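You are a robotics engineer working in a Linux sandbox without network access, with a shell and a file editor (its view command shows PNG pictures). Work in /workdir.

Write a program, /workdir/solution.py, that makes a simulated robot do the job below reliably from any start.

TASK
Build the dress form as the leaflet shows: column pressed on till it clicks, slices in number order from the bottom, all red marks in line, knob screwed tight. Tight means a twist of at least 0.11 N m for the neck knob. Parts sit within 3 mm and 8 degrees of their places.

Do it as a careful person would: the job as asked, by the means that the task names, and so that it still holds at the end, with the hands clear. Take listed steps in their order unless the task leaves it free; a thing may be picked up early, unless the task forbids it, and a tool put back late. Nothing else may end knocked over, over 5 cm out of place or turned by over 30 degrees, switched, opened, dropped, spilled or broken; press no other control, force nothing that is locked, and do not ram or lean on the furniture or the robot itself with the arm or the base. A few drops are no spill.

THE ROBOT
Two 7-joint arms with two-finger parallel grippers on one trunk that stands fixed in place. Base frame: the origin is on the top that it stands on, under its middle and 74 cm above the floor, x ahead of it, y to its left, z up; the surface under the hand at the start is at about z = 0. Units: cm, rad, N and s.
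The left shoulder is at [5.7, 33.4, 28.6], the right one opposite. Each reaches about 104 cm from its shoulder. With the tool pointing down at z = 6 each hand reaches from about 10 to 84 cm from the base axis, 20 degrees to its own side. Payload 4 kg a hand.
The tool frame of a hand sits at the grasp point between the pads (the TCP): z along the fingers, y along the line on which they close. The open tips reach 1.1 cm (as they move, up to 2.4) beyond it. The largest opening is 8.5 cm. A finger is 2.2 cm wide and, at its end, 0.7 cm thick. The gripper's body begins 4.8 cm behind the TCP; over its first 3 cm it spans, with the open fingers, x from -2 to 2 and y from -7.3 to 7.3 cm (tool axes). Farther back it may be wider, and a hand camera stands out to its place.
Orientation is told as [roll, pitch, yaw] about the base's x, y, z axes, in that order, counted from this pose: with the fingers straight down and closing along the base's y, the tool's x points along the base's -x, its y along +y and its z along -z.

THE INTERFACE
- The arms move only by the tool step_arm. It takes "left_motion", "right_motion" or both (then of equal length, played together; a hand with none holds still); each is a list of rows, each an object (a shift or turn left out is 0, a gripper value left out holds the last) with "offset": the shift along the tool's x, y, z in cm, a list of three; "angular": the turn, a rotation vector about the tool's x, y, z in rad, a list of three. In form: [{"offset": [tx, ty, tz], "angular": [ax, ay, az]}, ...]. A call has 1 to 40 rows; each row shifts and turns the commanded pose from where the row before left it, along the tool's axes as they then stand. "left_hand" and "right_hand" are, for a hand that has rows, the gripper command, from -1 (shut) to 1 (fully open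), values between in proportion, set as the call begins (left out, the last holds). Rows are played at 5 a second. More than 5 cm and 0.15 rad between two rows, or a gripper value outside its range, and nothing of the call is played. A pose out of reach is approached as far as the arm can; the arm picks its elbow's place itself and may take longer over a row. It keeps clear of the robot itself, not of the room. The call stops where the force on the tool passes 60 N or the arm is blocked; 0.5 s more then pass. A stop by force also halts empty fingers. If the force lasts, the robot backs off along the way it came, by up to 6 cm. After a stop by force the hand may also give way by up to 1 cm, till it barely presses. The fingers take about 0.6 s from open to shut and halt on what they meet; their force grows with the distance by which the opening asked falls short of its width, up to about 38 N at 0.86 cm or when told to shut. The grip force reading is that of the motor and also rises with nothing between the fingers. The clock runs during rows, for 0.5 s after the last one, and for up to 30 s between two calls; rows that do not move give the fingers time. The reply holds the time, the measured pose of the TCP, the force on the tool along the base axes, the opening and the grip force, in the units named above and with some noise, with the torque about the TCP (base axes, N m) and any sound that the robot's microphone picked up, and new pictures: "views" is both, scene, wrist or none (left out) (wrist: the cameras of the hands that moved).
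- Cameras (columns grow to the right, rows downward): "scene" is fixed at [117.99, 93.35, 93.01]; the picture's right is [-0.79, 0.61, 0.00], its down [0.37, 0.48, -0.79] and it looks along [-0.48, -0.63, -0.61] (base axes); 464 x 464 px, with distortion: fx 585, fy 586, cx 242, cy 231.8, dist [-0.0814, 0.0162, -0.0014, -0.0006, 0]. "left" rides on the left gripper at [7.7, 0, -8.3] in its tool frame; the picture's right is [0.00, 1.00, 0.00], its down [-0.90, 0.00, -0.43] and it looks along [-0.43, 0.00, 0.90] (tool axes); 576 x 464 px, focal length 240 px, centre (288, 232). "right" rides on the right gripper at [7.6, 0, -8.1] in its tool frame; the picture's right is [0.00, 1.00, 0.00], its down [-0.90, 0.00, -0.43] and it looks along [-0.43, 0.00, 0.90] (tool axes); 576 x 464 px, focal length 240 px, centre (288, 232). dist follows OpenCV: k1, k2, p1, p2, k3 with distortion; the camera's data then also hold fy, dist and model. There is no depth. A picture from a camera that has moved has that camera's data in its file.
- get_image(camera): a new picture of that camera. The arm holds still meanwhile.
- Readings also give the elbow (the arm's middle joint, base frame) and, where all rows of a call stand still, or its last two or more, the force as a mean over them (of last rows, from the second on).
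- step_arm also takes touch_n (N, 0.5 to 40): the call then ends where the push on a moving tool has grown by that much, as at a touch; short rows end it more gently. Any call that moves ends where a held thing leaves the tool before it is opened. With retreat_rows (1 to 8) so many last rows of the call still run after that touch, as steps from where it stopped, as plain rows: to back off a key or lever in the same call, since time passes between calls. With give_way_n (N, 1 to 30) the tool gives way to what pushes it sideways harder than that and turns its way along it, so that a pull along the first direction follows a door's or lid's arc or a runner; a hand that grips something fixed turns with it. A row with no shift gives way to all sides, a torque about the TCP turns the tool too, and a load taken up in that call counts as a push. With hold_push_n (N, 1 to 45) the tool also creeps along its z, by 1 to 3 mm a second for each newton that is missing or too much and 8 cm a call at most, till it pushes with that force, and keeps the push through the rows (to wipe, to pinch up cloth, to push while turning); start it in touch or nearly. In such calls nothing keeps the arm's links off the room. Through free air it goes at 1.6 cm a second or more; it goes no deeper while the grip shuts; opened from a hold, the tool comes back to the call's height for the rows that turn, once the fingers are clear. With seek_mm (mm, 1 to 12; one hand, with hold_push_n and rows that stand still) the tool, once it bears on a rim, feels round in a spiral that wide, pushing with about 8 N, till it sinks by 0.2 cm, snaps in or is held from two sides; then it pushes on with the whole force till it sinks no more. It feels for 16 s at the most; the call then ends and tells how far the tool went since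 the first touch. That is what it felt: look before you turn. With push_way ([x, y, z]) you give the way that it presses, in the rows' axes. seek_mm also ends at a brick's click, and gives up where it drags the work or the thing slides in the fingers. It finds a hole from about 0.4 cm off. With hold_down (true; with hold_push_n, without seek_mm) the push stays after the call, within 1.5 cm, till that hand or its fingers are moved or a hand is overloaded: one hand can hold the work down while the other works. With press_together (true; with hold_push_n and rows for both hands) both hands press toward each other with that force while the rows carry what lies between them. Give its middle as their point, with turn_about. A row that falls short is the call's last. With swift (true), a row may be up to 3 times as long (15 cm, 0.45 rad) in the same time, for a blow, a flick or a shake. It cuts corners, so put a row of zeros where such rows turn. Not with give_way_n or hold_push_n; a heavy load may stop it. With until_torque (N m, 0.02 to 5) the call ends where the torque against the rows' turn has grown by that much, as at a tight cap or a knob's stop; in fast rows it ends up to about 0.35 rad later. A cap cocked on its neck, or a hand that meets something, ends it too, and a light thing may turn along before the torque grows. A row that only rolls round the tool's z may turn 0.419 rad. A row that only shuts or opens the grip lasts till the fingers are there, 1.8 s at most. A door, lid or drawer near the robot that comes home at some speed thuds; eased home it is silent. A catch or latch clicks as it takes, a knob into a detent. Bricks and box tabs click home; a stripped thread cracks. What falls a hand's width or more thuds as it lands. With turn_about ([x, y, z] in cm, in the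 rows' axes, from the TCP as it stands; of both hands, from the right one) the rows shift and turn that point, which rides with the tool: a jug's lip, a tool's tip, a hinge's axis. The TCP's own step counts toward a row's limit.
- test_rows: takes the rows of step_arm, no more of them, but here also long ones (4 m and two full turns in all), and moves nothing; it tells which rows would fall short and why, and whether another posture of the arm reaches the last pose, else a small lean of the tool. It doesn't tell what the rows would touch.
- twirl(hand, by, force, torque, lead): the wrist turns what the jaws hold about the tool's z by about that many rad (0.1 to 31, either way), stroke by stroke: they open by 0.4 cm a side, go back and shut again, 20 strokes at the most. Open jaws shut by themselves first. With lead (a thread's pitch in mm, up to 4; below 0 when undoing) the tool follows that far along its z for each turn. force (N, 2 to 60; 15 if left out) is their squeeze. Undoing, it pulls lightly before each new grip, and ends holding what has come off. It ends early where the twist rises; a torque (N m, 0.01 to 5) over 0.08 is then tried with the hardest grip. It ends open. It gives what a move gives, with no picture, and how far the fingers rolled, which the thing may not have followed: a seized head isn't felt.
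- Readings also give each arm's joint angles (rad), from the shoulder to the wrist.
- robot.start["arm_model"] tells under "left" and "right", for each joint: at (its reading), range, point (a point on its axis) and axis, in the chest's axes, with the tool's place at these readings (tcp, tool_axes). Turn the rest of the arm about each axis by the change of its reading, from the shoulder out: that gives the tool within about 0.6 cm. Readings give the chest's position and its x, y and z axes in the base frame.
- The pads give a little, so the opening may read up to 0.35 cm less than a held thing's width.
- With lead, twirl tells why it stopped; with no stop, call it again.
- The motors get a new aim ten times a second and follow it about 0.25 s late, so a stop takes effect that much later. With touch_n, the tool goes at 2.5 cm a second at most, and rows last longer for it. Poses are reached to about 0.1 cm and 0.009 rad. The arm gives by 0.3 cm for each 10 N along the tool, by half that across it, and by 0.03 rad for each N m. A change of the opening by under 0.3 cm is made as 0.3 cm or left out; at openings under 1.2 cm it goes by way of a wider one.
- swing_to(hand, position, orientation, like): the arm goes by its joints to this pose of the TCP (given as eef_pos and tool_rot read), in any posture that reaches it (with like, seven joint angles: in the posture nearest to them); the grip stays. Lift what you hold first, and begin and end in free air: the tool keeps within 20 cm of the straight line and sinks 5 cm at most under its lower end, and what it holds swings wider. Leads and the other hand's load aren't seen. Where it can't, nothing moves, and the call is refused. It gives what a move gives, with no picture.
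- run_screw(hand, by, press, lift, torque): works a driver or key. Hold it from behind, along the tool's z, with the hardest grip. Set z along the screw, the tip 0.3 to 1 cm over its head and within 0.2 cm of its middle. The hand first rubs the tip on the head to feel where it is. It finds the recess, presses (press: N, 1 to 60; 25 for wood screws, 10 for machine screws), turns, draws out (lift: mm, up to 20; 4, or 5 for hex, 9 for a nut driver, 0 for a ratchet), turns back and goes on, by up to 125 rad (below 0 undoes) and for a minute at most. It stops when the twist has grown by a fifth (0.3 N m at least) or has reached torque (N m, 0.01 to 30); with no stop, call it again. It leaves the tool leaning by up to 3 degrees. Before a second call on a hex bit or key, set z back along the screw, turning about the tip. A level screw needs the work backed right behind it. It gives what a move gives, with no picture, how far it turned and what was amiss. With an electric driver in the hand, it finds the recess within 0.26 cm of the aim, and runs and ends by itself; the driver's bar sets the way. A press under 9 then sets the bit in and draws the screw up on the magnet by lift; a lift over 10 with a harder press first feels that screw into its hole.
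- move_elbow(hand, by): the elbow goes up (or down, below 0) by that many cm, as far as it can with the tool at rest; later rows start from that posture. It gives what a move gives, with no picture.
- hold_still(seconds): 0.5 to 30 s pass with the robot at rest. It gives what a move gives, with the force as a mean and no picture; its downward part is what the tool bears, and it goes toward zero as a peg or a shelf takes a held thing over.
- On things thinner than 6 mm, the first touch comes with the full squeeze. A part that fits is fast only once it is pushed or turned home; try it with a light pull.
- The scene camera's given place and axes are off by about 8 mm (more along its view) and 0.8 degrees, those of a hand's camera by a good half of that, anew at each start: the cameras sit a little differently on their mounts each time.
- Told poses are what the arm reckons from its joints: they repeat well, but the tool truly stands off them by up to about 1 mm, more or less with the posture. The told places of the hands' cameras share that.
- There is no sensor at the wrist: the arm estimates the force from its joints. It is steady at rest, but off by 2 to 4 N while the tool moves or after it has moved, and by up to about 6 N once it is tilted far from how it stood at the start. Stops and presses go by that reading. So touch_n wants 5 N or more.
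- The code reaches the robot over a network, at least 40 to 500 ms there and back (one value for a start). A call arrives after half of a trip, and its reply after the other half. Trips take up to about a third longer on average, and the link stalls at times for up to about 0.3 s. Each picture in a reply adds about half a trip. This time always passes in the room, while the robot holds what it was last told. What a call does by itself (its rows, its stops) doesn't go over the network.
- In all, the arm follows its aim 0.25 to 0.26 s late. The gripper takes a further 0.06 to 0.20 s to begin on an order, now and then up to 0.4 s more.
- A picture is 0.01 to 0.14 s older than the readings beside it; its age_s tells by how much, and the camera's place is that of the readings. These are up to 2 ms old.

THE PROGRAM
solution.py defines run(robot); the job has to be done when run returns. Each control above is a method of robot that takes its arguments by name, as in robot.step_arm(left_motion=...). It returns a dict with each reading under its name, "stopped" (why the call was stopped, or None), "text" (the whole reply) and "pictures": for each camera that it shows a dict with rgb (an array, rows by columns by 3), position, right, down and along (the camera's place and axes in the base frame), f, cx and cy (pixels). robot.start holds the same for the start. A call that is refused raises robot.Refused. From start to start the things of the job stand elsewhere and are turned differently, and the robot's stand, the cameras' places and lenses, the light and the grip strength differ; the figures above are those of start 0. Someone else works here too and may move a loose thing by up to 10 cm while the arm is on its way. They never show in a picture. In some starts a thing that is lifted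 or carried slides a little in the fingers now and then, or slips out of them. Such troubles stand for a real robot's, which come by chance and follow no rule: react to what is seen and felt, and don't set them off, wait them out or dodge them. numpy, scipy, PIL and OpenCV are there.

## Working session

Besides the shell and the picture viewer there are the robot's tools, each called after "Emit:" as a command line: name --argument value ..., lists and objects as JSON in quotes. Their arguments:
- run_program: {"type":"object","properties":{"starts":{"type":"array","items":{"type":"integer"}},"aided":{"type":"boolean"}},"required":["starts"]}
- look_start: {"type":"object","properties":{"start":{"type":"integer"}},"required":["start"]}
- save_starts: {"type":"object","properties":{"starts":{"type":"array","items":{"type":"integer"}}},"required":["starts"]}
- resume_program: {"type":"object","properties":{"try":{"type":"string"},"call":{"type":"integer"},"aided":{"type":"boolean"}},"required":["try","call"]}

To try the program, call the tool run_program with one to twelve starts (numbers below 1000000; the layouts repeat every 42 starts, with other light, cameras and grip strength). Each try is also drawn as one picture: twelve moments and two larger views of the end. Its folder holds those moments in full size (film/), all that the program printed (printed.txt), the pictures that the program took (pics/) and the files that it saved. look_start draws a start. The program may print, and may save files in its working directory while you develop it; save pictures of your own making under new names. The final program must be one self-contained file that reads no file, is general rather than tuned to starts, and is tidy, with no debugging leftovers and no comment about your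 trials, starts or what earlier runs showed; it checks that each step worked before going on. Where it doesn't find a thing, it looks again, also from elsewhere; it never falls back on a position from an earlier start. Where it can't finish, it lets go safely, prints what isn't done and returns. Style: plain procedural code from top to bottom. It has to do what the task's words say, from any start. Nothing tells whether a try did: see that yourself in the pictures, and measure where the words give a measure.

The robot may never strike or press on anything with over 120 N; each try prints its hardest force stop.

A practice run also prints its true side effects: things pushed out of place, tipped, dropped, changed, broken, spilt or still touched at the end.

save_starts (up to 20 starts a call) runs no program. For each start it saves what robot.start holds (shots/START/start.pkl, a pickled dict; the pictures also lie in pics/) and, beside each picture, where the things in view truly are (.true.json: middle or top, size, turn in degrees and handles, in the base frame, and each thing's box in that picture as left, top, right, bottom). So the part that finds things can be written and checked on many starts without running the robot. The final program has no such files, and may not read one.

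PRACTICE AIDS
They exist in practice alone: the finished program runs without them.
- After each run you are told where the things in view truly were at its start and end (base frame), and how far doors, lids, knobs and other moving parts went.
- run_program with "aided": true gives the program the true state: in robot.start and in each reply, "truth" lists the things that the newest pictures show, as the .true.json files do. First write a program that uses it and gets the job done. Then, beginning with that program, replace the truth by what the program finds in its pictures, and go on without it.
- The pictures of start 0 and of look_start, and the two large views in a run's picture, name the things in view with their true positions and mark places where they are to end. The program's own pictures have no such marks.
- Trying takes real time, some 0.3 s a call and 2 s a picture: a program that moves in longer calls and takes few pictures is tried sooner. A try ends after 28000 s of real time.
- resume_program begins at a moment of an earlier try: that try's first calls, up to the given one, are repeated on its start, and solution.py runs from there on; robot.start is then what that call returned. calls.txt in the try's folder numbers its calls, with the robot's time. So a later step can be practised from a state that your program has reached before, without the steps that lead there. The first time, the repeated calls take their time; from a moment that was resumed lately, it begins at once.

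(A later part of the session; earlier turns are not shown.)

```bash
cd /workdir/dev; cat p5_parts.py p6_survey.py
```

```text
# ---------------------------------------------------------------- finding the parts

def tones(rgb):
    """Colours as log ratios: red to green, green to blue, and the log of green."""
    red, green, blue = np.moveaxis(np.log(rgb + 4), -1, 0)
    return np.stack([red - green, green - blue, green], axis=-1)


def tones_at(view, points):
    """The tones at these points of the room, counted from the mat's; none for points that aren't shown."""
    pixels = project(view, points)
    return tones(sample(view["rgb"], pixels)[is_free(view, pixels)]) - state["tone"][view["hand"]]


def note_mat_tones(views):
    state["tone"] = {hand: np.zeros(3) for hand in HANDS}
    grid = plan_grid(state["mat"], MAT_HALF[0] - 1, MAT_HALF[1] - 1, 1.0, MAT_TOP).reshape(-1, 3)
    for hand in {view["hand"] for view in views}:
        seen = np.vstack([tones_at(view, grid) for view in views if view["hand"] == hand])
        state["tone"][hand] = np.median(seen[seen[:, 0] <= np.percentile(seen[:, 0], 75)], axis=0)


def on_plane(view, pixels, height):
    """Where the rays through these pixels of a hand's camera meet a level plane."""
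    picture, eye = view["picture"], camera(view)
    rays = np.c_[(pixels + 0.5 - (picture["cx"], picture["cy"])) / picture["f"], np.ones(len(pixels))] @ eye[:3, :3].T
    return eye[:3, 3] + rays * ((height - eye[2, 3]) / np.minimum(rays[:, 2], -0.05))[:, None]


def beyond_mat(place):
    """How far a place lies outside the mat's nearest edge (below 0: inside), and the way out there."""
    local = carry(inverse(state["mat"]), place)[:2]
    beyond = np.abs(local) - MAT_HALF
    k = np.argmax(beyond)
    return beyond[k], state["mat"][:3, k] * np.sign(local[k])


def patches(view):
    """Compact patches that stand out in the view: their middle, length, width, heading and tone."""
    if "patches" in view:
        return view["patches"]
    image = cv2.GaussianBlur(tones(view["rgb"]) - state["tone"][view["hand"]], (0, 0), 0.8).astype(np.float32)
    layers = ((image[..., 0], np.arange(0.15, 0.66, 0.04)), (image[..., 0] + image[..., 1], np.arange(0.2, 1.3, 0.05)),
              (image[..., 0] + image[..., 2], np.arange(-0.5, 1.4, 0.07)))
    view["patches"] = []
    for layer, levels in layers:
        for threshold in levels:
            for outline in cv2.findContours(np.uint8(layer > threshold), cv2.RETR_LIST, cv2.CHAIN_APPROX_NONE)[0]:
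                if 18 < len(outline) < 800 and cv2.contourArea(outline) > len(outline) ** 2 / 24:
                    view["patches"] += describe_patch(view, outline[:, 0].astype(float))
    return view["patches"]


def describe_patch(view, outline):
    rim = on_plane(view, outline, 2.0)
    sums = cv2.moments(rim[:, :2].astype(np.float32))
    if not 2 < sums["m00"] < 110:
        return []
    middle = np.array([sums["m10"] / sums["m00"], sums["m01"] / sums["m00"], 2.0])
    spreads, axes = np.linalg.eigh(np.array([[sums["mu20"], sums["mu11"]], [sums["mu11"], sums["mu02"]]]) / sums["m00"])
    width, length = 4 * np.sqrt(np.abs(spreads))
    inner = tones_at(view, middle + 0.65 * (rim[::2] - middle))
    if (sums["m00"] < 0.66 * width * length or len(inner) < 0.4 * len(rim) or beyond_mat(middle)[0] > 25
            or steepness(view, middle) < 0.55):
        return []
    return [{"middle": middle, "length": length, "width": width, "heading": math.atan2(axes[1, 1], axes[0, 1]),
             "tone": np.median(inner, axis=0)}]


def steepness(view, place):
    return unit(camera(view)[:3, 3] - place)[2]


def tone_miss(kind, tone):
    return np.linalg.norm((tone - LOOKS[kind][0]) * (1, 1, 0.2))


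def clues(kind, views):
    """Places where patches suit this kind of part, the best supported first."""
    shortest, longest, thinnest, widest = LOOKS[kind][1]
    found = [patch for view in views for patch in patches(view)
             if shortest < patch["length"] < longest and thinnest < patch["width"] < widest
             and tone_miss(kind, patch["tone"]) < (0.4 if kind == "collar" else 0.15)
             and block_distance(state["fixtures"]["leaflet"], patch["middle"]) > 0]
    result = []
    while found:
        middles = np.array([patch["middle"] for patch in found])
        gaps = np.linalg.norm(middles[:, None] - middles, axis=2)
        area = np.array([patch["length"] * patch["width"] for patch in found])
        near = gaps[np.argmax((gaps < 0.6) @ area ** 2)]
        group = [patch for patch, gap in zip(found, near) if gap < 0.6]
        result.append({"middle": middles[near < 0.6].mean(axis=0),
                       "heading": np.angle(np.mean([np.exp(2j * patch["heading"]) for patch in group])) / 2,
                       "size": np.median([(patch["width"], patch["length"]) for patch in group], axis=0)})
        found = [patch for patch, gap in zip(found, near) if gap > 1.0]
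    return result


def best_views(place, views, least=0.0):
    """The views that show this place best."""
    ring = place + np.c_[oval(2, 2, 2, count=8), np.zeros(8)]
    worth = [is_free(view, project(view, ring)).mean() ** 3 * steepness(view, place) ** 2
             / np.linalg.norm(camera(view)[:3, 3] - place) for view in views]
    return [views[k] for k in np.argsort(worth)[::-1][:3] if worth[k] > max(least, 0.25 * max(worth))]


def label_match(name, frame, views):
    """How well the top of a slice shows its number, up to 1."""
    points, ink = LABELS[name]
    matches, weights = [0.0], [1e-6]
    for view in views:
        pixels, sharpness = project(view, carry(frame, points)), pixels_per_cm(view, frame)
        if is_free(view, pixels).mean() > 0.9:
            blur = 0.95 / (sharpness * (points[0, 1, 0] - points[0, 0, 0]))
            seen = sample(view["rgb"], pixels)[..., 0]
            matches.append(np.corrcoef(-seen.ravel(), cv2.GaussianBlur(ink, (0, 0), blur).ravel())[0, 1])
            weights.append(sharpness ** 2)
    return np.average(np.nan_to_num(matches), weights=weights)


def red_match(name, frame, views):
    """How clearly the red mark shows where it should, up to 1."""
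    contrasts = [0.0]
    for view in views:
        on, left, right = (tones_at(view, carry(frame, RED_MARKS[name] + (x, 0, 0))) for x in (0, -0.55, 0.55))
        if min(len(on), len(left), len(right)) > 0:
            contrasts.append((on.mean(axis=0) - (left.mean(axis=0) + right.mean(axis=0)) / 2) @ (1, -0.5, 0))
    return float(np.clip(np.mean(contrasts[1:] or contrasts) / 0.2, 0, 1))


def match(name, frame, views):
    """How well a part at this pose explains the views by its edges, number and red mark, up to 1."""
    score = agreement(name, frame, views)
    if name in LABELS:
        return 0.45 * score + 0.45 * label_match(name, frame, views) + 0.1 * red_match(name, frame, views)
    if name in RED_MARKS and tilt(frame) < 0.6:
        return 0.8 * score + 0.2 * red_match(name, frame, views)
    return score


def likeness(name, frame, views):
    """The match, less a penalty where the tone isn't the part's."""
    skin = SHAPES[name]["skin"]
    inner = carry(frame, skin.mean(axis=0) + 0.65 * (skin - skin.mean(axis=0)))
    seen = np.vstack([tones_at(view, inner) for view in views])
    if len(seen) < 10:
        return 0.0
    miss = tone_miss(KIND[name], np.median(seen, axis=0)) * (0.35 if name == "collar" else 1)
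    return match(name, frame, views) - float(np.clip(3 * (miss - 0.08), 0, 0.5))


def refit(name, frame, views, near, far, axes=np.eye(3), enough=0.85):
    """The fit close to this pose or, if that isn't good enough, a clearly better one farther off; and its match."""
    best = fit(name, frame, views, near, axes)
    score = match(name, best, views)
    if score < enough:
        rival = fit(name, fit(name, frame, views, far, axes), views, np.divide(far, 3), axes)
        if match(name, rival, views) > score + 0.08:
            trace("   far fit", name, score, match(name, rival, views), apart(best, rival))  #D
            return rival, match(name, rival, views)
    return best, score


FLAT, SLOPING = (0.35, 0.35, 0.03, 0.006, 0.006, 0.12), (0.35, 0.35, 0.12, 0.05, 0.05, 0.12)
LYING, LEANING = (0.35, 0.35, 0.1, 0.05, 0.05, 0.2), (0.35, 0.35, 0.3, 0.15, 0.15, 0.2)


def slice_rests(name, middle, yaw):
    """The ways in which a slice may lie at a place, flat or across the mat's edge: (pose, spread)."""
    _, front, back = SLICE_SIZES[SLICES.index(name) + 1]
    beyond, outward = beyond_mat(middle)
    from_middle = turn(z=yaw) @ shift(0, (front - back) / 2, -0.6)
    reach = np.max(carry(from_middle, SHAPES[name]["edges"][:, :3]) @ outward)
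    poses = [(shift(*middle[:2], floor + 0.6) @ from_middle, FLAT)
             for floor, possible in ((MAT_TOP, beyond < 0.8), (0.0, beyond > reach - 0.8)) if possible]
    if -0.8 < beyond < reach + 0.8:
        angles = np.arange(0.05, 0.9, 0.01)
        misses = reach * np.sin(angles) + (max(beyond, 0.1) - 0.6 * np.sin(angles)) * np.tan(angles) - MAT_TOP
        slope = angles[np.argmin(np.abs(misses))]
        height = reach * math.sin(slope) + 0.6 * math.cos(slope)
        poses.append((shift(*middle[:2], height) @ turn(*np.cross(UP, outward) * slope) @ from_middle, SLOPING))
    return poses


def lowered(name, middle, axes):
    """The pose of a part with these axes that has sunk at this place onto the mat or the table."""
    frame = shift(*middle[:2]) @ axes @ shift(z=-SHAPES[name]["height"] / 2)
    points = carry(frame, SHAPES[name]["edges"][:, :3])
    on_mat = (np.abs(carry(inverse(state["mat"]), points)[:, :2]) < np.subtract(MAT_HALF, 0.2)).all(axis=1)
    return shift(z=np.max(MAT_TOP * on_mat - points[:, 2])) @ frame


def resting_poses(name, middle, yaw):
    """The ways in which a part may lie at a place, the likeliest first: (pose, spread)."""
    if name in SLICES:
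        return slice_rests(name, middle, yaw) + slice_rests(name, middle, yaw + math.pi)
    beyond, height = beyond_mat(middle)[0], SHAPES[name]["height"]
    floors = [MAT_TOP] * int(beyond < 1.0) + [0.0] * int(beyond > 0.5)
    poses = [(level((*middle[:2], floor), yaw), FLAT) for floor in floors]
    if name == "collar":
        poses.insert(0, (level((*middle[:2], POST_TOP), 0), (0.35, 0.35, 0.05, 0.01, 0.01, 0.01)))
        poses += [(lowered(name, middle, turn(z=k * math.pi / 4) @ turn(y=0.7)), LEANING) for k in range(8)]
    if name == "knob":
        poses += [(level((*middle[:2], floor + height), 0) @ turn(y=math.pi), (0.35, 0.35, 0.05, 0.05, 0.05, 0.01))
                  for floor in floors]
    if name in ("column", "neck", "knob"):
        radius, slope = {"column": (1.72, 0.1), "neck": (1.2, 0.0), "knob": (1.25, 0.0)}[name]
        yaws = yaw + np.array([0, 4, 2, 6, 1, 5, 3, 7]) * math.pi / 4
        poses += [(level((*middle[:2], floor + radius), one) @ turn(y=math.pi / 2 - slope) @ shift(z=-0.52 * height), LYING)
                  for floor in floors for one in yaws[::2 if name == "neck" else 1]]
        if abs(beyond) < 2.5:
            poses += [(lowered(name, middle, turn(z=one) @ turn(y=lean)), LEANING)
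                      for one in yaws for lean in (1.15, 1.85, 0.6)]
    return poses


def spun(name, frame, views):
    """The fit of the foot or the column after finding how it is turned about its own axis."""
    frame = max((frame @ turn(z=by) for by in np.arange(0, 2 * math.pi, 0.09)), key=lambda one: likeness(name, one, views))
    return fit(name, frame, views, (0.05, 0.05, 0.03, 0.01, 0.01, 0.06), frame[:3, :3])


def explain(names, clue, views):
    """Which of these like parts suits a clue best: (score, name, pose)."""
    def size_miss(name):
        return np.abs(np.sort(np.ptp(SHAPES[name]["skin"], axis=0)[:2]) + 0.3 - clue["size"]).sum()

    best, views = (0.0, None, None), best_views(clue["middle"], views)
    for name in sorted(names, key=size_miss) if views else ():
        for start, spread in resting_poses(name, clue["middle"], clue["heading"]):
            if spread == LEANING and best[0] > 0.7:
                break
            frame = fit(name, start, views, spread)
            best = max(best, (likeness(name, frame, views) - 0.05 * (spread == LEANING), name, frame),
                       key=lambda one: one[0])
        if best[0] > 0.76:
            break
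    score, name, frame = best
    if name in ("foot", "column"):
        frame = spun(name, frame, views)
        score = likeness(name, frame, views)
    return score, name, frame


def taken(place):
    """Whether a known part is at this place."""
    return any(block_distance(block(part["pose"], *size), np.r_[place[:2], part["pose"][2, 3] + 0.6]) < 0.2
               for name, part in state["parts"].items() if part["score"] > 0
               for size in SHAPES[name]["blocks"])


def search(kind, views):
    """Notes the parts of this kind that the views show at places where no part is known."""
    names = [name for name in ORDER if KIND[name] == kind and not state["parts"][name]["built"]]
    for clue in clues(kind, views)[:8 + 4 * len(names)]:
        if all(state["parts"][name]["score"] > 0.62 for name in names):
            break
        if not taken(clue["middle"]):
            score, name, frame = explain(names, clue, views)
            if DEBUG: print("   ", kind, clue["middle"][:2].round(1), name, round(float(score), 2))  #D
            if score > 0.35 and score > state["parts"][name]["score"]:
                state["parts"][name].update(pose=frame, score=score)
DEBUG=0  #D


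# ---------------------------------------------------------------- the survey and close looks

KINDS = ("foot", "orange", "pale", "column", "collar", "knob", "neck")
ON_TABLE = np.array([0.5, 0.5, 1e-3, 1e-4, 1e-4, 0.05])


def locate_mat():
    """Finds the mat roughly with the fixed camera, again with the hands out of the way. Tells whether it did."""
    views = [make_view(state["robot"].start["pictures"]["scene"])]
    for _ in range(2):
        mat, contrast = find_mat(views, shift(50), 40, np.arange(-1.57, 1.57, 0.05), 1.0)
        note_mat(find_mat(views, mat, 3, np.arange(-0.05, 0.051, 0.01), 0.3)[0], 7)
        note_leaflet(leaflet_at(-18, 0), LEAFLET_HALF[0] + 11)
        trace("mat", show(state["mat"]), contrast)  #D
        for hand in HANDS:
            park(hand)
        views.append(photograph("scene"))
    return contrast > 0.08


def overview(height=33):
    """Views of the whole mat and its surroundings, each half from the hand on that side."""
    mat, views = state["mat"], []
    for hand, side in zip(HANDS, (1, -1)):
        for along, across in ((38, 5), (24, -5), (8, 8)):
            views.append(look_at(carry(mat, (across, side * along, 2)), height, [hand], heading(mat), math.pi))
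        first = yaw_and_lean(tool(hand))[0]
        for by in (0, 2.1, 4.2):
            views.append(look_at(carry(mat, (2, 0, 2)), height - 10, [hand], first + by))
    return [view for view in views if view]


def calibrate(views, names, reaches):
    """Fits the cameras' mounts together with the mat and those of these parts that lie flat."""
    parts = state["parts"]
    names = [name for name in names if parts[name]["score"] > 0.5 and tilt(parts[name]["pose"]) < 0.03]
    flat = [level((*parts[name]["pose"][:2, 3], MAT_TOP * (parts[name]["pose"][2, 3] > 0.6)), heading(parts[name]["pose"]))
            for name in names]
    items = [(name, frame, np.diag(ON_TABLE)) for name, frame in zip(["mat"] + names, [state["mat"]] + flat)]
    mat, *frames = adjust(items, views, reaches, mounts=True)
    note_mat(mat, MAT_TOP)
    for name, frame in zip(names, frames):
        parts[name]["pose"] = frame
    for view in views:
        view.pop("patches", None)


def survey():
    """Finds the mat and the parts, and learns how the hands' cameras sit. Tells whether the foot was found."""
    if not locate_mat():
        return False
    for height in (33, 39):
        views = overview(height)
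        if {view["hand"] for view in views} == set(HANDS):
            note_mat(find_mat(views, state["mat"], 4, np.arange(-0.05, 0.051, 0.01), 0.3)[0], MAT_TOP)
            note_mat_tones(views)
            calibrate(views, [], (1.0, 1.0, 0.6, 0.3, 0.2, 0.1))
            find_leaflet(views)
            search("foot", views)
            calibrate(views, ["foot"], (0.5, 0.3, 0.2, 0.1, 0.05))
            for kind in KINDS:
                search(kind, views)
            calibrate(views, ["foot"] + SLICES, (0.2, 0.1, 0.05, 0.05))
            trace("survey", len(views), [(n, round(float(p["score"]), 2)) for n, p in state["parts"].items() if p["score"] < 0.7], [np.round(apart(np.eye(4), m), 3) for m in state["mount"].values()])  #D
            if state["parts"]["foot"]["pose"] is not None:
                note_foot()
                return True
    return False


def note_foot():
    foot = state["parts"]["foot"]
    foot.update(pose=level((*foot["pose"][:2, 3], MAT_TOP * (foot["pose"][2, 3] > 0.6)), heading(foot["pose"])), built=True)
    state["axis"] = foot["pose"]


def middle_of(name):
    return carry(state["parts"][name]["pose"], (0, 0, SHAPES[name]["height"] / 2))


def loose_parts():
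    return [name for name, part in state["parts"].items() if part["pose"] is not None and not part["built"]]


def confirm(name, views):
    """Updates a loose part, or the one that is there instead, from close views. Tells whether it is there."""
    part, middle = state["parts"][name], middle_of(name)
    on_stack = np.linalg.norm((middle - state["axis"][:3, 3])[:2]) < 3 and name != "foot"
    if views and (name in SLICES or on_stack):
        frame = fit(name, part["pose"], views, LEANING if on_stack else FLAT if tilt(part["pose"]) < 0.03 else SLOPING)
        score = likeness(name, frame, views)
        if score > (0.45 if on_stack else 0.72):
            part.update(pose=frame, score=score)
            return True
    rivals = [one for one in ORDER if KIND[one] == KIND[name] and not state["parts"][one]["built"]]
    clue = min([one for one in clues(KIND[name], views) if np.linalg.norm(one["middle"][:2] - middle[:2]) < 2.0]
               or [{"middle": middle, "heading": heading(part["pose"]), "size": np.zeros(2)}],
               key=lambda one: np.linalg.norm(one["middle"][:2] - middle[:2]))
    score, found, frame = explain(rivals, clue, views)
    trace("confirm", name, found, score, show(frame) if found else "")  #D
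    part["score"] = 0.0
    if score > 0.45:
        state["parts"][found].update(pose=frame, score=score)
    return part["score"] > 0


def close_views(name):
    """One close view of a slice that lies flat, else two from different sides."""
    middle, frame = middle_of(name), state["parts"][name]["pose"]
    views = [look_at(middle, 17, HANDS, heading(frame) if name in SLICES else None, math.pi)]
    if views[0] and not (name in SLICES and tilt(frame) < 0.03 and state["parts"][name]["score"] > 0):
        hand = views[0]["hand"]
        views.append(look_at(middle, 16, [hand], yaw_and_lean(tool(hand))[0], leans=(0.55, 0.7)))
    return [view for view in views if view]


def hide_stack(view):
    """Takes the pixels that the stack covers out of a view."""
    for name in ORDER[1:]:
        if state["parts"][name]["built"]:
            pixels = project(view, carry(state["parts"][name]["pose"], SHAPES[name]["skin"] * (1.1, 1.1, 1)))
            cv2.fillConvexPoly(view["free"], cv2.convexHull(np.clip(pixels, -3000, 3000).astype(np.int32)), 0)
    return view


def look_again(targets, distance):
    """Looks at these places, checks the loose parts that show there and seeks those that are missing."""
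    views = [hide_stack(view) for view in (look_at(target, distance) for target in targets) if view]
    for name in loose_parts() if views else ():
        part, shown = state["parts"][name], best_views(middle_of(name), views, 0.016)
        if shown and part["score"] > 0:
            frame, _ = refit(name, part["pose"], shown, (0.1, 0.1, 0.02, 0.005, 0.005, 0.03), SLOPING)
            score = likeness(name, frame, shown)
            part.update({"pose": frame, "score": score} if score > 0.45 else {"score": 0.0})
    for kind in KINDS if views else ():
        search(kind, views)
    trace("looked again", len(views), [(n, round(float(p["score"]), 2)) for n, p in state["parts"].items() if p["score"] < 0.62 and not p["built"]])  #D


def round_about(name):
    """Three places on the table about a part's last place."""
    return np.c_[middle_of(name)[:2] + oval(5, 5, 5, count=3), np.full(3, 2.0)]


def sweep(across, along):
    """Places in rows across the mat, from its left end to its right."""
    return [carry(state["mat"], (x, y, 2)) for k, y in enumerate(along) for x in across[::(-1) ** k]]


def find(name):
    """Looks at a part closely; if it isn't there, round that place, then over the mat, then beyond it."""
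    part = state["parts"][name]
    searches = [(sweep((-6, 8), (36, 13, -13, -36)), 32), (sweep((-12, 3, 20), (52, 32, 11, -11, -32, -52)), 26)]
    if part["pose"] is not None:
        if confirm(name, close_views(name)):
            return True
        searches.insert(0, (round_about(name), 26))
    for targets, distance in searches:
        look_again(targets, distance)
        if part["score"] > 0 and confirm(name, close_views(name)):
            return True
    return False
```

```bash
cd /workdir/dev; cat p7_grip.py p8_build.py
```

```text
# ---------------------------------------------------------------- choosing a grip

ROUND_GRIPS = {  # height of the gripped place, width there, how far the fingertips may pass it
    "column": (4.2, 3.76, (0.9, 0.45)), "neck": (1.1, 2.4, (0.65, 0.3)),
    "collar": (0.2, 2.66, (0.55, 0.27)), "knob": (1.15, 2.48, (0.7, 0.3))}
ANY_WAY_ROUND = ("neck", "collar", "knob")
STEEPEST, STRAIGHT = 1.0, 0.33
HOVER_RISE, HOVER_BACK, APPROACH = 5.3, 8.0, 6.0


def grip_at(place, spin, lean, depth, width, slide=0.0):
    """The tool's pose in a part's frame when the fingers close on this place."""
    return (shift(*place) @ turn(z=spin) @ turn(y=lean) @ pose(axes=DOWNWARD)
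            @ shift(slide, 0, depth - tip_reach(width)))


def grips_down_to(place, spin, width, cost):
    """Grips at many leans whose fingers' lowest corner is level with this place and beside it."""
    grips = []
    for lean in (0, -0.12, 0.12, -0.3, 0.3, -0.55, 0.55, -0.8, 0.8):
        for slide in (0, -0.6, 0.6) if lean == 0 else (math.copysign(min(0.8, 2.2 * abs(lean)), lean),):
            depth = -(1.1 - abs(slide)) * math.tan(abs(lean))
            grips.append((grip_at(place, spin, lean, depth, width, slide), width, cost + 1.5 * abs(lean) + 0.4 * abs(slide)))
    return grips


def slice_grips(name, frame):
    """Ways to grip a slice, by its rim or by what stands on it: (tool pose in its frame, width, cost)."""
    half_width, front, back = SLICE_SIZES[SLICES.index(name) + 1]
    grips = []
    for spin in (0, math.pi):
        for height in (0.2, 0.35, 0.5):
            grips += grips_down_to((0, (back - front) / 2, height), spin, front + back, 3 * (height - 0.2))
            if half_width < 3.9:
                grips += grips_down_to((0, 0, height), spin + math.pi / 2, 2 * half_width, 1.0 + 3 * (height - 0.2))
        if name != SLICES[-1]:
            grips += grips_down_to((0, 0, SLICE_THICKNESS - 0.06), spin + math.pi / 2, 2 * PEG_OFFSET + 0.69, 2.0)
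    if name == SLICES[-1]:
        for spin in np.arange(8) * math.pi / 4:
            grips += grips_down_to((0, 0, SLICE_THICKNESS + 0.4), spin, 0.6, 2.5)
    return grips


def round_grips(name, frame):
    """Ways to grip a turned part, across its axis or from end to end: (tool pose in its frame, width, cost)."""
    height, width, depths = ROUND_GRIPS[name]
    standing = math.sin(tilt(frame)) < 0.2
    ahead = frame[:3, :3].T @ (state["mat"][:3, 0] if standing else UP)
    first, grips = math.atan2(ahead[1], ahead[0]), []
    for spin in first + (np.arange(12) * math.pi / 6 if standing else np.add.outer((0, math.pi), (0, -0.3, 0.3)).ravel()):
        skew = abs((frame @ turn(z=spin))[2, 1])
        for lean in np.outer((0, 0.15, 0.3, 0.55, 0.75, 0.9, 1.25, 1.57, 1.9, 2.25, 2.45), (1, -1)).ravel()[1:]:
            if math.cos(STEEPEST) < (frame @ turn(z=spin) @ turn(y=lean))[2, 2]:
                grips += [(grip_at((0, 0, height), spin, lean, depth, width, slide), width,
                           depths[0] - depth + 1.5 * abs(lean) + 3 * skew + 1.5 * abs(slide))
                          for depth in depths for slide in ((0,) if standing and name == "knob" else (0, -0.55, 0.55))]
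    if name in ("neck", "knob") and not standing:
        length = SHAPES[name]["height"]
        grips += [(shift(z=length / 2) @ turn(z=first + spin) @ turn(y=math.pi / 2)
                   @ grip_at((0, 0, 0), side * math.pi / 2, 0, depth, length), length, 4 - depth)
                  for spin in (0, -0.4, 0.4, -0.8, 0.8) for side in (-1, 1) for depth in (0.6, 0.3)]
    return grips


def slant(grip):
    """The angle between the fingers and the part's axis."""
    return math.acos(np.clip(-grip[2, 2], -1, 1))


def overhang(axes, name, grip, width):
    """How far the fingers stand out under a part that they hold by this grip and with these axes."""
    spheres = hand_spheres(width)
    lowest = np.min(carry(axes @ grip, spheres[:, :3])[:, 2] - spheres[:, 3])
    return max(0.0, carry(axes, SHAPES[name]["skin"])[:, 2].min() - lowest)


def last_built():
    return [name for name in ORDER if state["parts"][name]["built"] or name == "foot"][-1]


def seat_of(name):
    """Where a part is to sit, going by the last one that is in place."""
    below = last_built()
    height = sum(SHAPES[one]["height"] for one in ORDER[ORDER.index(below):ORDER.index(name)])
    return state["parts"][below]["pose"] @ shift(z=height)


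def seats(name):
    return np.array([seat_of(name) @ turn(z=k * math.pi / 4) for k in range(8 if name in ANY_WAY_ROUND else 1)])


def hover(frames):
    """Tool poses above and behind these, from which the camera sees the held part and its seat."""
    result = frames.copy()
    result[..., :3, 3] += HOVER_RISE * UP - HOVER_BACK * unit(frames[..., :3, 0] * (1, 1, 0))
    return result


def seating_costs(hand, name, grips, width):
    """For each grip and each seat, the cost of bringing the part there."""
    goals = (seats(name)[None] @ grips[:, None]).reshape(-1, 4, 4)
    spheres = np.vstack([hand_spheres(width), hand_spheres(min(FULL_OPENING, width + 1.2))])
    cost = ease(hand, goals, spheres, [name], -0.05 if name == "collar" else 0.1)
    good = np.isfinite(cost)
    if good.any():
        cost[good] += ease(hand, hover(goals[good]), spheres, [name]) / 2
    return cost.reshape(len(grips), -1)


def setbacks(goals):
    """A cost for each tool pose that is like one that has failed."""
    return np.array([sum(3.0 for failed in state["failed"] if np.less(apart(failed, goal), (1, 0.25)).all())
                     for goal in goals])


def grip_plans(name):
    """Grips for a part where it lies, the best first: (cost, hand, part's pose, grip, width, opening, final)."""
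    frames = [state["parts"][name]["pose"]]
    if name == "neck":
        frames.append(frames[0] @ shift(z=SHAPES[name]["height"]) @ turn(y=math.pi))
    plans = []
    for frame in frames:
        options = [option for option in (slice_grips if name in SLICES else round_grips)(name, frame)
                   if slant(frame @ option[0]) < STEEPEST]
        for width in {option[1] for option in options}:
            grips, _, costs = map(np.array, zip(*[option for option in options if option[1] == width]))
            for hand in HANDS:
                plans += plans_at_width(hand, name, frame, grips, width, costs)
    return sorted(plans, key=lambda plan: plan[0])


def plans_at_width(hand, name, frame, grips, width, costs):
    goals, slants = frame @ grips, np.array([slant(grip) for grip in grips])
    openings = np.minimum(FULL_OPENING, width + np.array([0.65, 1.2] if name in SLICES else [0.65, 1.2, 2.0]))
    least = -0.12 if name == "collar" else 0.08
    taking = np.array([ease(hand, goals, np.vstack([hand_spheres(width), hand_spheres(opening)]), [name], least)
                       + 0.4 / (opening - width) for opening in openings])
    costs = costs + taking.min(axis=0) + effort(hand, goals) + setbacks(goals)
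    good = np.isfinite(costs)
    if good.any():
        costs[good] += ease(hand, goals[good] @ shift(z=-APPROACH), hand_spheres(FULL_OPENING)) / 2
    seating = np.full(len(grips), np.inf)
    straight = np.isfinite(costs) & (slants < STRAIGHT)
    if name == "knob":
        straight &= (slants < 0.1) & (state["braces"][other(hand)] is not None)
    if straight.any():
        seating[straight] = seating_costs(hand, name, grips[straight], width).min(axis=1)
    falls = np.array([overhang(np.eye(4), name, grip, width) for grip in grips])
    costs += np.where(np.isfinite(seating), seating, np.where(slants < STEEPEST, 8 + 8 * falls, 14))
    return [(costs[k], hand, frame, grips[k], width, openings[taking[:, k].argmin()], np.isfinite(seating[k]))
            for k in np.argsort(costs)[:4] if np.isfinite(costs[k])]


# ---------------------------------------------------------------- taking and putting down

IN_HAND, SLID = (0.15, 0.05, 0.1, 0.02, 0.02, 0.03), (0.5, 0.05, 0.5, 0.03, 0.22, 0.06)
KNOB_SLID = (0.5, 0.05, 0.5, 0.02, 0.02, 0.02)
ON_STACK, ASKEW = (0.13, 0.13, 0.03, 0.004, 0.004, 0.03), (0.4, 0.4, 0.35, 0.1, 0.1, 0.12)


def close_on(hand, goal, width, opening, back):
    """Goes in with open fingers and shuts them. Tells whether they hold this width; if not, goes the way back."""
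    move(hand, [shift(*3 * back) @ goal], opening, rest=1)
    move(hand, [goal], stride=0.5, touch_n=8)
    if apart(tool(hand), goal)[0] < 0.27:
        move(hand, [], 0.0, rest=3)
        trace("   shut", width_of(hand), width, state["reply"][hand + "_grip_force"], (tool(hand) - goal)[:3, 3] * 10, state["reply"][hand + "_ft_force"])  #D
        if max(0.35, width - 0.5) < width_of(hand) < width + 0.25:
            return True
        move(hand, [shift(*0.8 * back) @ aim(hand)], opening, stride=0.2)
    trace("   close_on failed", (tool(hand) - goal)[:3, 3] * 10, said()[:200])  #D
    move(hand, [shift(*APPROACH * back) @ goal], stride=2)
    return False


def pick(name, plan):
    """Takes a part as planned and lifts it. Tells whether the hand holds it."""
    _, hand, frame, grip, width, opening, _ = plan
    take_turn(hand)
    if travel(hand, frame @ grip @ shift(z=-APPROACH), FULL_OPENING, rest=2):
        views = [photograph(hand)]
        seen = fit(name, frame, views, (0.2, 0.2, 0.03, 0.01, 0.01, 0.05))
        way = [seen @ grip @ shift(z=-back) for back in (4, 2, 0)] + [raised(seen @ grip, by) for by in (2, 4.5, 7)]
        trace("pick", name, hand, show(seen), apart(seen, frame)[0], likeness(name, seen, views), "slant", slant(grip), "open", opening - width, "cost", plan[0])  #D
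        if (likeness(name, seen, views) > 0.4 and apart(seen, frame)[0] < 0.6
                and is_clear(hand, way, hand_spheres(opening), [name])):
            state["parts"][name]["pose"] = seen
            if close_on(hand, seen @ grip, width, opening, -(seen @ grip)[:3, 2]):
                in_hand = inverse(tool(hand)) @ seen
                state["load"][hand] = (name, shift(y=(inverse(grip) - in_hand)[1, 3]) @ in_hand)
                state["parts"][name].update(pose=None, score=0.0)
                if move(hand, [raised(aim(hand), by) for by in (0.7, 1.7, 3.5, 7)]) or holds(hand):
                    return True
            else:
                look_again(round_about(name)[:2], 22)
    state["failed"].append(frame @ grip)
    return False


def look_in_hand(hand, views):
    """Notes how the part sits in the fingers. Tells whether the views show it."""
    name, in_hand = state["load"][hand]
    frame, score = refit(name, tool(hand) @ in_hand, views, IN_HAND, KNOB_SLID if name == "knob" else SLID,
                         tool(hand)[:3, :3])
    change = inverse(tool(hand)) @ frame @ inverse(in_hand)  #D
    trace("   in hand", (inverse(tool(hand)) @ frame - in_hand)[:3, 3] * 10, rotation_vector(change[:3, :3]) * 1000, score)  #D
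    if score > 0.35:
        state["load"][hand] = (name, inverse(tool(hand)) @ frame)
    return score > 0.35


def let_go(hand):
    """Opens the fingers a little and draws them off the part."""
    name, in_hand = state["load"][hand]
    state["parts"][name].update(pose=tool(hand) @ in_hand, score=0.5)
    state["load"][hand] = None
    move(hand, [], min(FULL_OPENING, width_of(hand) + 1.3), rest=3)
    move(hand, [aim(hand) @ shift(z=-by) for by in (0.7, 1.7, 3.2, 5)])


def resting_axes(name, in_hand):
    """How the held part can be put down: upright if the wrist allows, else on its side."""
    back = -inverse(in_hand)[:3, 2]
    if slant(inverse(in_hand)) < STEEPEST + 0.1:
        return np.eye(4)
    slope = 0.1 if name == "column" else 0.0
    return turn(*-lean_to(unit(back * (1, 1, 0)) * math.cos(slope) + UP * math.sin(slope)))


def free_spots(name, avoided):
    """Places on the mat with room round them, and a cost for each."""
    spots = plan_grid(state["mat"], MAT_HALF[0] - 5, MAT_HALF[1] - 11, 2.0, MAT_TOP).reshape(-1, 3)
    others = obstacles([name, "mat", "table", "leaflet"]) + [block(frame, *disc(2, -2, 2)) for frame in avoided]
    room = np.min([block_distance(one, spots + 0.6 * UP) for one in others], axis=0) - SHAPES[name]["blocks"][0][0]
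    from_foot = np.linalg.norm(spots - state["axis"][:3, 3], axis=1)
    cost = (np.maximum(0, 3 - room) + 50 * (room < 0.5) + 0.25 * np.maximum(0, 18 - from_foot)
            + 0.05 * np.linalg.norm(spots[:, :2] - (50, 0), axis=1))
    chosen = np.argsort(cost)[:40]
    return spots[chosen], cost[chosen]


def place_to_put(hand, avoided):
    """The pose in which the held part can best be put down and taken again, or None."""
    name, in_hand = state["load"][hand]
    axes, (spots, spot_costs) = resting_axes(name, in_hand), free_spots(name, avoided)
    fall, fingers = overhang(axes, name, inverse(in_hand), width_of(hand)), hand_spheres(width_of(hand) + 1.3)
    options = []
    for yaw in np.arange(12) * math.pi / 6:
        frames = np.array([lowered(name, spot, turn(z=yaw) @ axes) for spot in spots])
        goals = raised(frames @ inverse(in_hand), fall)
        costs = spot_costs + ease(hand, goals, fingers, least=-0.15) + effort(hand, goals)
        for stage in (raised(goals, 5), goals @ shift(z=-5)):
            costs += ease(hand, stage, fingers) / 2
        if np.isfinite(costs.min()):
            state["parts"][name]["pose"] = frames[np.argmin(costs)]
            options.append((costs.min() + min([plan[0] for plan in grip_plans(name)] + [30]), frames[np.argmin(costs)]))
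            state["parts"][name]["pose"] = None
    trace("   places", len(options), "fall", fall)  #D
    return raised(min(options, key=lambda option: option[0])[1], fall) if options else None


def put_down(hand):
    """Sets the held part on a free place of the mat. Tells whether it did."""
    avoided = []
    for tries_left in range(5, -1, -1):
        frame = place_to_put(hand, avoided) if holds(hand) else None
        if frame is None:
            break
        avoided.append(frame)
        if travel(hand, raised(frame @ inverse(state["load"][hand][1]), 5), rest=2):
            look_in_hand(hand, [photograph(hand)])
            goal = frame @ inverse(state["load"][hand][1])
            way = [raised(goal, 3), raised(goal, 1), goal @ shift(z=-2.5), goal @ shift(z=-5)]
            if is_clear(hand, way, hand_spheres(width_of(hand) + 1.3)):
                move(hand, [raised(goal, 2.2)])
                move(hand, [raised(goal, -0.15)], stride=0.3, touch_n=6)
                trace("put down", show(frame), bool(state["reply"]["stopped"]), (tool(hand) - goal)[:3, 3] * 10, state["reply"][hand + "_ft_force"])  #D
                if holds(hand) and ((tool(hand) - goal)[2, 3] < 0.8 or tries_left < 3):
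                    let_go(hand)
                    return True
                move(hand, [raised(goal, 5)])
    return False


def make_room(name):
    """Moves the nearest loose neighbour of a part aside. Tells whether it did."""
    gaps = {one: np.linalg.norm(middle_of(one) - middle_of(name)) for one in loose_parts() if one != name}
    for neighbour in sorted(gaps, key=gaps.get)[:4]:
        plans = grip_plans(neighbour) if gaps[neighbour] < 16 and confirm(neighbour, close_views(neighbour)) else []
        trace("make room", name, neighbour, len(plans))  #D
        if plans and pick(neighbour, plans[0]):
            return put_down(plans[0][1])
    return False


# ---------------------------------------------------------------- mounting

ENGAGEMENT = {"column": 1.4, "neck": 3.1, "collar": 1.1, "knob": 0.8}
OFFSETS = ((0, 0), (0, 0), (0.12, 0), (-0.12, 0), (0, 0.12), (0, -0.12))


def look_at_stack(views):
    """Notes where the top of the stack is, or that its top part is to be sought. Tells whether the views show it."""
    below = last_built()
    part = state["parts"][below]
    frame, score = refit(below, part["pose"], views, ON_STACK, (0.5, 0.5, 0.03, 0.004, 0.004, 0.12), enough=0.7)
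    trace("   stack", below, show(frame), (frame - part["pose"])[:3, 3] * 10, score, "off axis", (frame - state["axis"])[:2, 3] * 10)  #D
    if score > 0.35:
        part["pose"] = level((*frame[:2, 3], part["pose"][2, 3]), heading(frame))
        if below in ORDER[:3]:
            seen = raised(part["pose"], (state["axis"] - part["pose"])[2, 3])
            state["axis"] = blend(state["axis"], seen, 0.4 if apart(state["axis"], seen)[0] < 0.3 else 1)
    elif below != "column":
        part.update(score=0.0, built=False)
    return score > 0.35


def line_up(hand, spin):
    """Brings the held part over the stack and looks at both. Tells the tool's pose that seats it, or None."""
    name, in_hand = state["load"][hand]
    if not travel(hand, hover(seat_of(name) @ turn(z=spin) @ inverse(in_hand)), rest=2):
        return None
    views = [photograph(hand)]
    if not (look_in_hand(hand, views) and look_at_stack(views)):
        return None
    goal = seat_of(name) @ turn(z=spin) @ inverse(state["load"][hand][1])
    fingers = hand_spheres(width_of(hand))
    return goal if np.isfinite(ease(hand, goal[None], fingers, [name], -0.25)[0]) else None


def straightening(name):
    """The small shift and turn that take up a slice's play toward the foot's axis and mark."""
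    seat = seat_of(name)
    way = np.clip((state["axis"] - seat)[:2, 3], -0.1, 0.1)
    by = np.clip(wrap(heading(state["axis"]) - heading(seat)), -0.02, 0.02)
    return shift(*way) @ seat @ turn(z=by) @ inverse(seat) if name in SLICES[1:] else np.eye(4)


def lower_on(hand, goal):
    """Lowers the held part till it bears. Tells how far the tool stays above the goal."""
    name = state["load"][hand][0]
    depth = ENGAGEMENT.get(name, PEG_HEIGHT)
    above = raised(goal, depth + 0.35)
    move(hand, [raised(above, 1.5), above], rest=1)
    miss = (above - tool(hand))[:3, 3] * (1, 1, 0)
    if np.linalg.norm(miss) > 0.05:
        move(hand, [shift(*0.7 * miss) @ aim(hand)], rest=1)
    start = aim(hand)
    trace("   steer", miss * 10, (tool(hand) - above)[:3, 3] * 10)  #D
    if holds(hand):
        move(hand, [raised(start, -0.35 - 0.6 * depth), straightening(name) @ raised(start, -depth - 0.45)],
             stride=0.2, touch_n=8)
    trace("   down", (tool(hand) - goal)[:3, 3] * 10, bool(state["reply"]["stopped"]), state["reply"][hand + "_ft_force"])  #D
    if holds(hand) and name != "knob" and (tool(hand) - goal)[2, 3] > 0.3:
        move(hand, [], rest=10, hold_push_n=10, seek_mm=3)
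        trace("   seek", (tool(hand) - goal)[:3, 3] * 10, state["reply"][hand + "_ft_force"], said()[:200])  #D
    return (tool(hand) - goal)[2, 3]


def clicked():
    return "snap" in state["heard"] or "click" in state["heard"]


def press_column(hand):
    """Presses on the column's head with shut fingertips between its pegs, harder and harder till it clicks."""
    head = seat_of("column") @ shift(z=SHAPES["column"]["height"])
    goals = np.array([head @ grip_at((0, 0, 0), side * math.pi / 2, 0, 0, 0) for side in (-1, 1)])
    goal = goals[np.argmin(ease(hand, goals, hand_spheres(0), ["column"]) + effort(hand, goals))]
    if travel(hand, raised(goal, 3), 0.0, rest=3):
        move(hand, [raised(goal, PEG_HEIGHT + 0.6)], rest=1)
        move(hand, [raised(goal, -0.3)], stride=0.3, touch_n=8)
        trace("   touch", (tool(hand) - goal)[:3, 3] * 10, state["reply"][hand + "_ft_force"])  #D
        for push in (20, 32, 45):
            if not clicked():
                move(hand, [], rest=12, hold_push_n=push)
                trace("   press", push, (tool(hand) - goal)[:3, 3] * 10, state["reply"][hand + "_ft_force"])  #D
        move(hand, [raised(tool(hand), 3)], stride=1)


def note_seated(name):
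    """Notes a part as built if it is at its seat, upright and with its mark in line. Tells whether it is."""
    part, seat = state["parts"][name], seat_of(name)
    off, turned = (part["pose"] - seat)[:3, 3], abs(wrap(heading(part["pose"]) - heading(seat)))
    sits = (part["score"] > 0.35 and np.linalg.norm(off[:2]) < 0.35 and abs(off[2]) < 0.25
            and tilt(part["pose"]) < 0.07 and (name in ANY_WAY_ROUND or turned < 0.12))
    if np.linalg.norm(off[:2]) < 3: trace("   placed" if sits else "   NOT PLACED", show(part["pose"]), off * 10, part["score"])  #D
    if (clicked() and np.linalg.norm(off) < 2) if name == "column" else sits:
        part.update(pose=level((*part["pose"][:2, 3], seat[2, 3]), heading(part["pose"])) if sits else seat, built=True)
    return part["built"]


def check_seat(hand, name, seat, goal):
    """Looks at a part that was let go on the stack and notes whether it sits there."""
    if not travel(hand, hover(goal), FULL_OPENING, rest=2):
        look_at(seat[:3, 3], 17, [hand])
    frame, score = refit(name, seat, [photograph(hand)], ON_STACK, ASKEW, enough=0.55)
    state["parts"][name].update(pose=frame, score=score)
    note_seated(name)


def mount(hand):
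    """Sets the held part on the stack, trying a little to each side where it doesn't sink home."""
    name, in_hand = state["load"][hand]
    costs = seating_costs(hand, name, inverse(in_hand)[None], width_of(hand))[0]
    spin = np.argmin(costs + effort(hand, seats(name) @ inverse(in_hand))) * math.pi / 4
    for offset in OFFSETS:
        goal = line_up(hand, spin) if holds(hand) else None
        if goal is None:
            return
        if lower_on(hand, shift(*offset) @ goal) < (0.6 if name == "column" else 0.3) and holds(hand):
            seat = seat_of(name) @ turn(z=spin)
            let_go(hand)
            if name == "column" and not clicked():
                press_column(hand)
            check_seat(hand, name, seat, goal)
            return
        move(hand, [raised(aim(hand), 3)], stride=1)
```

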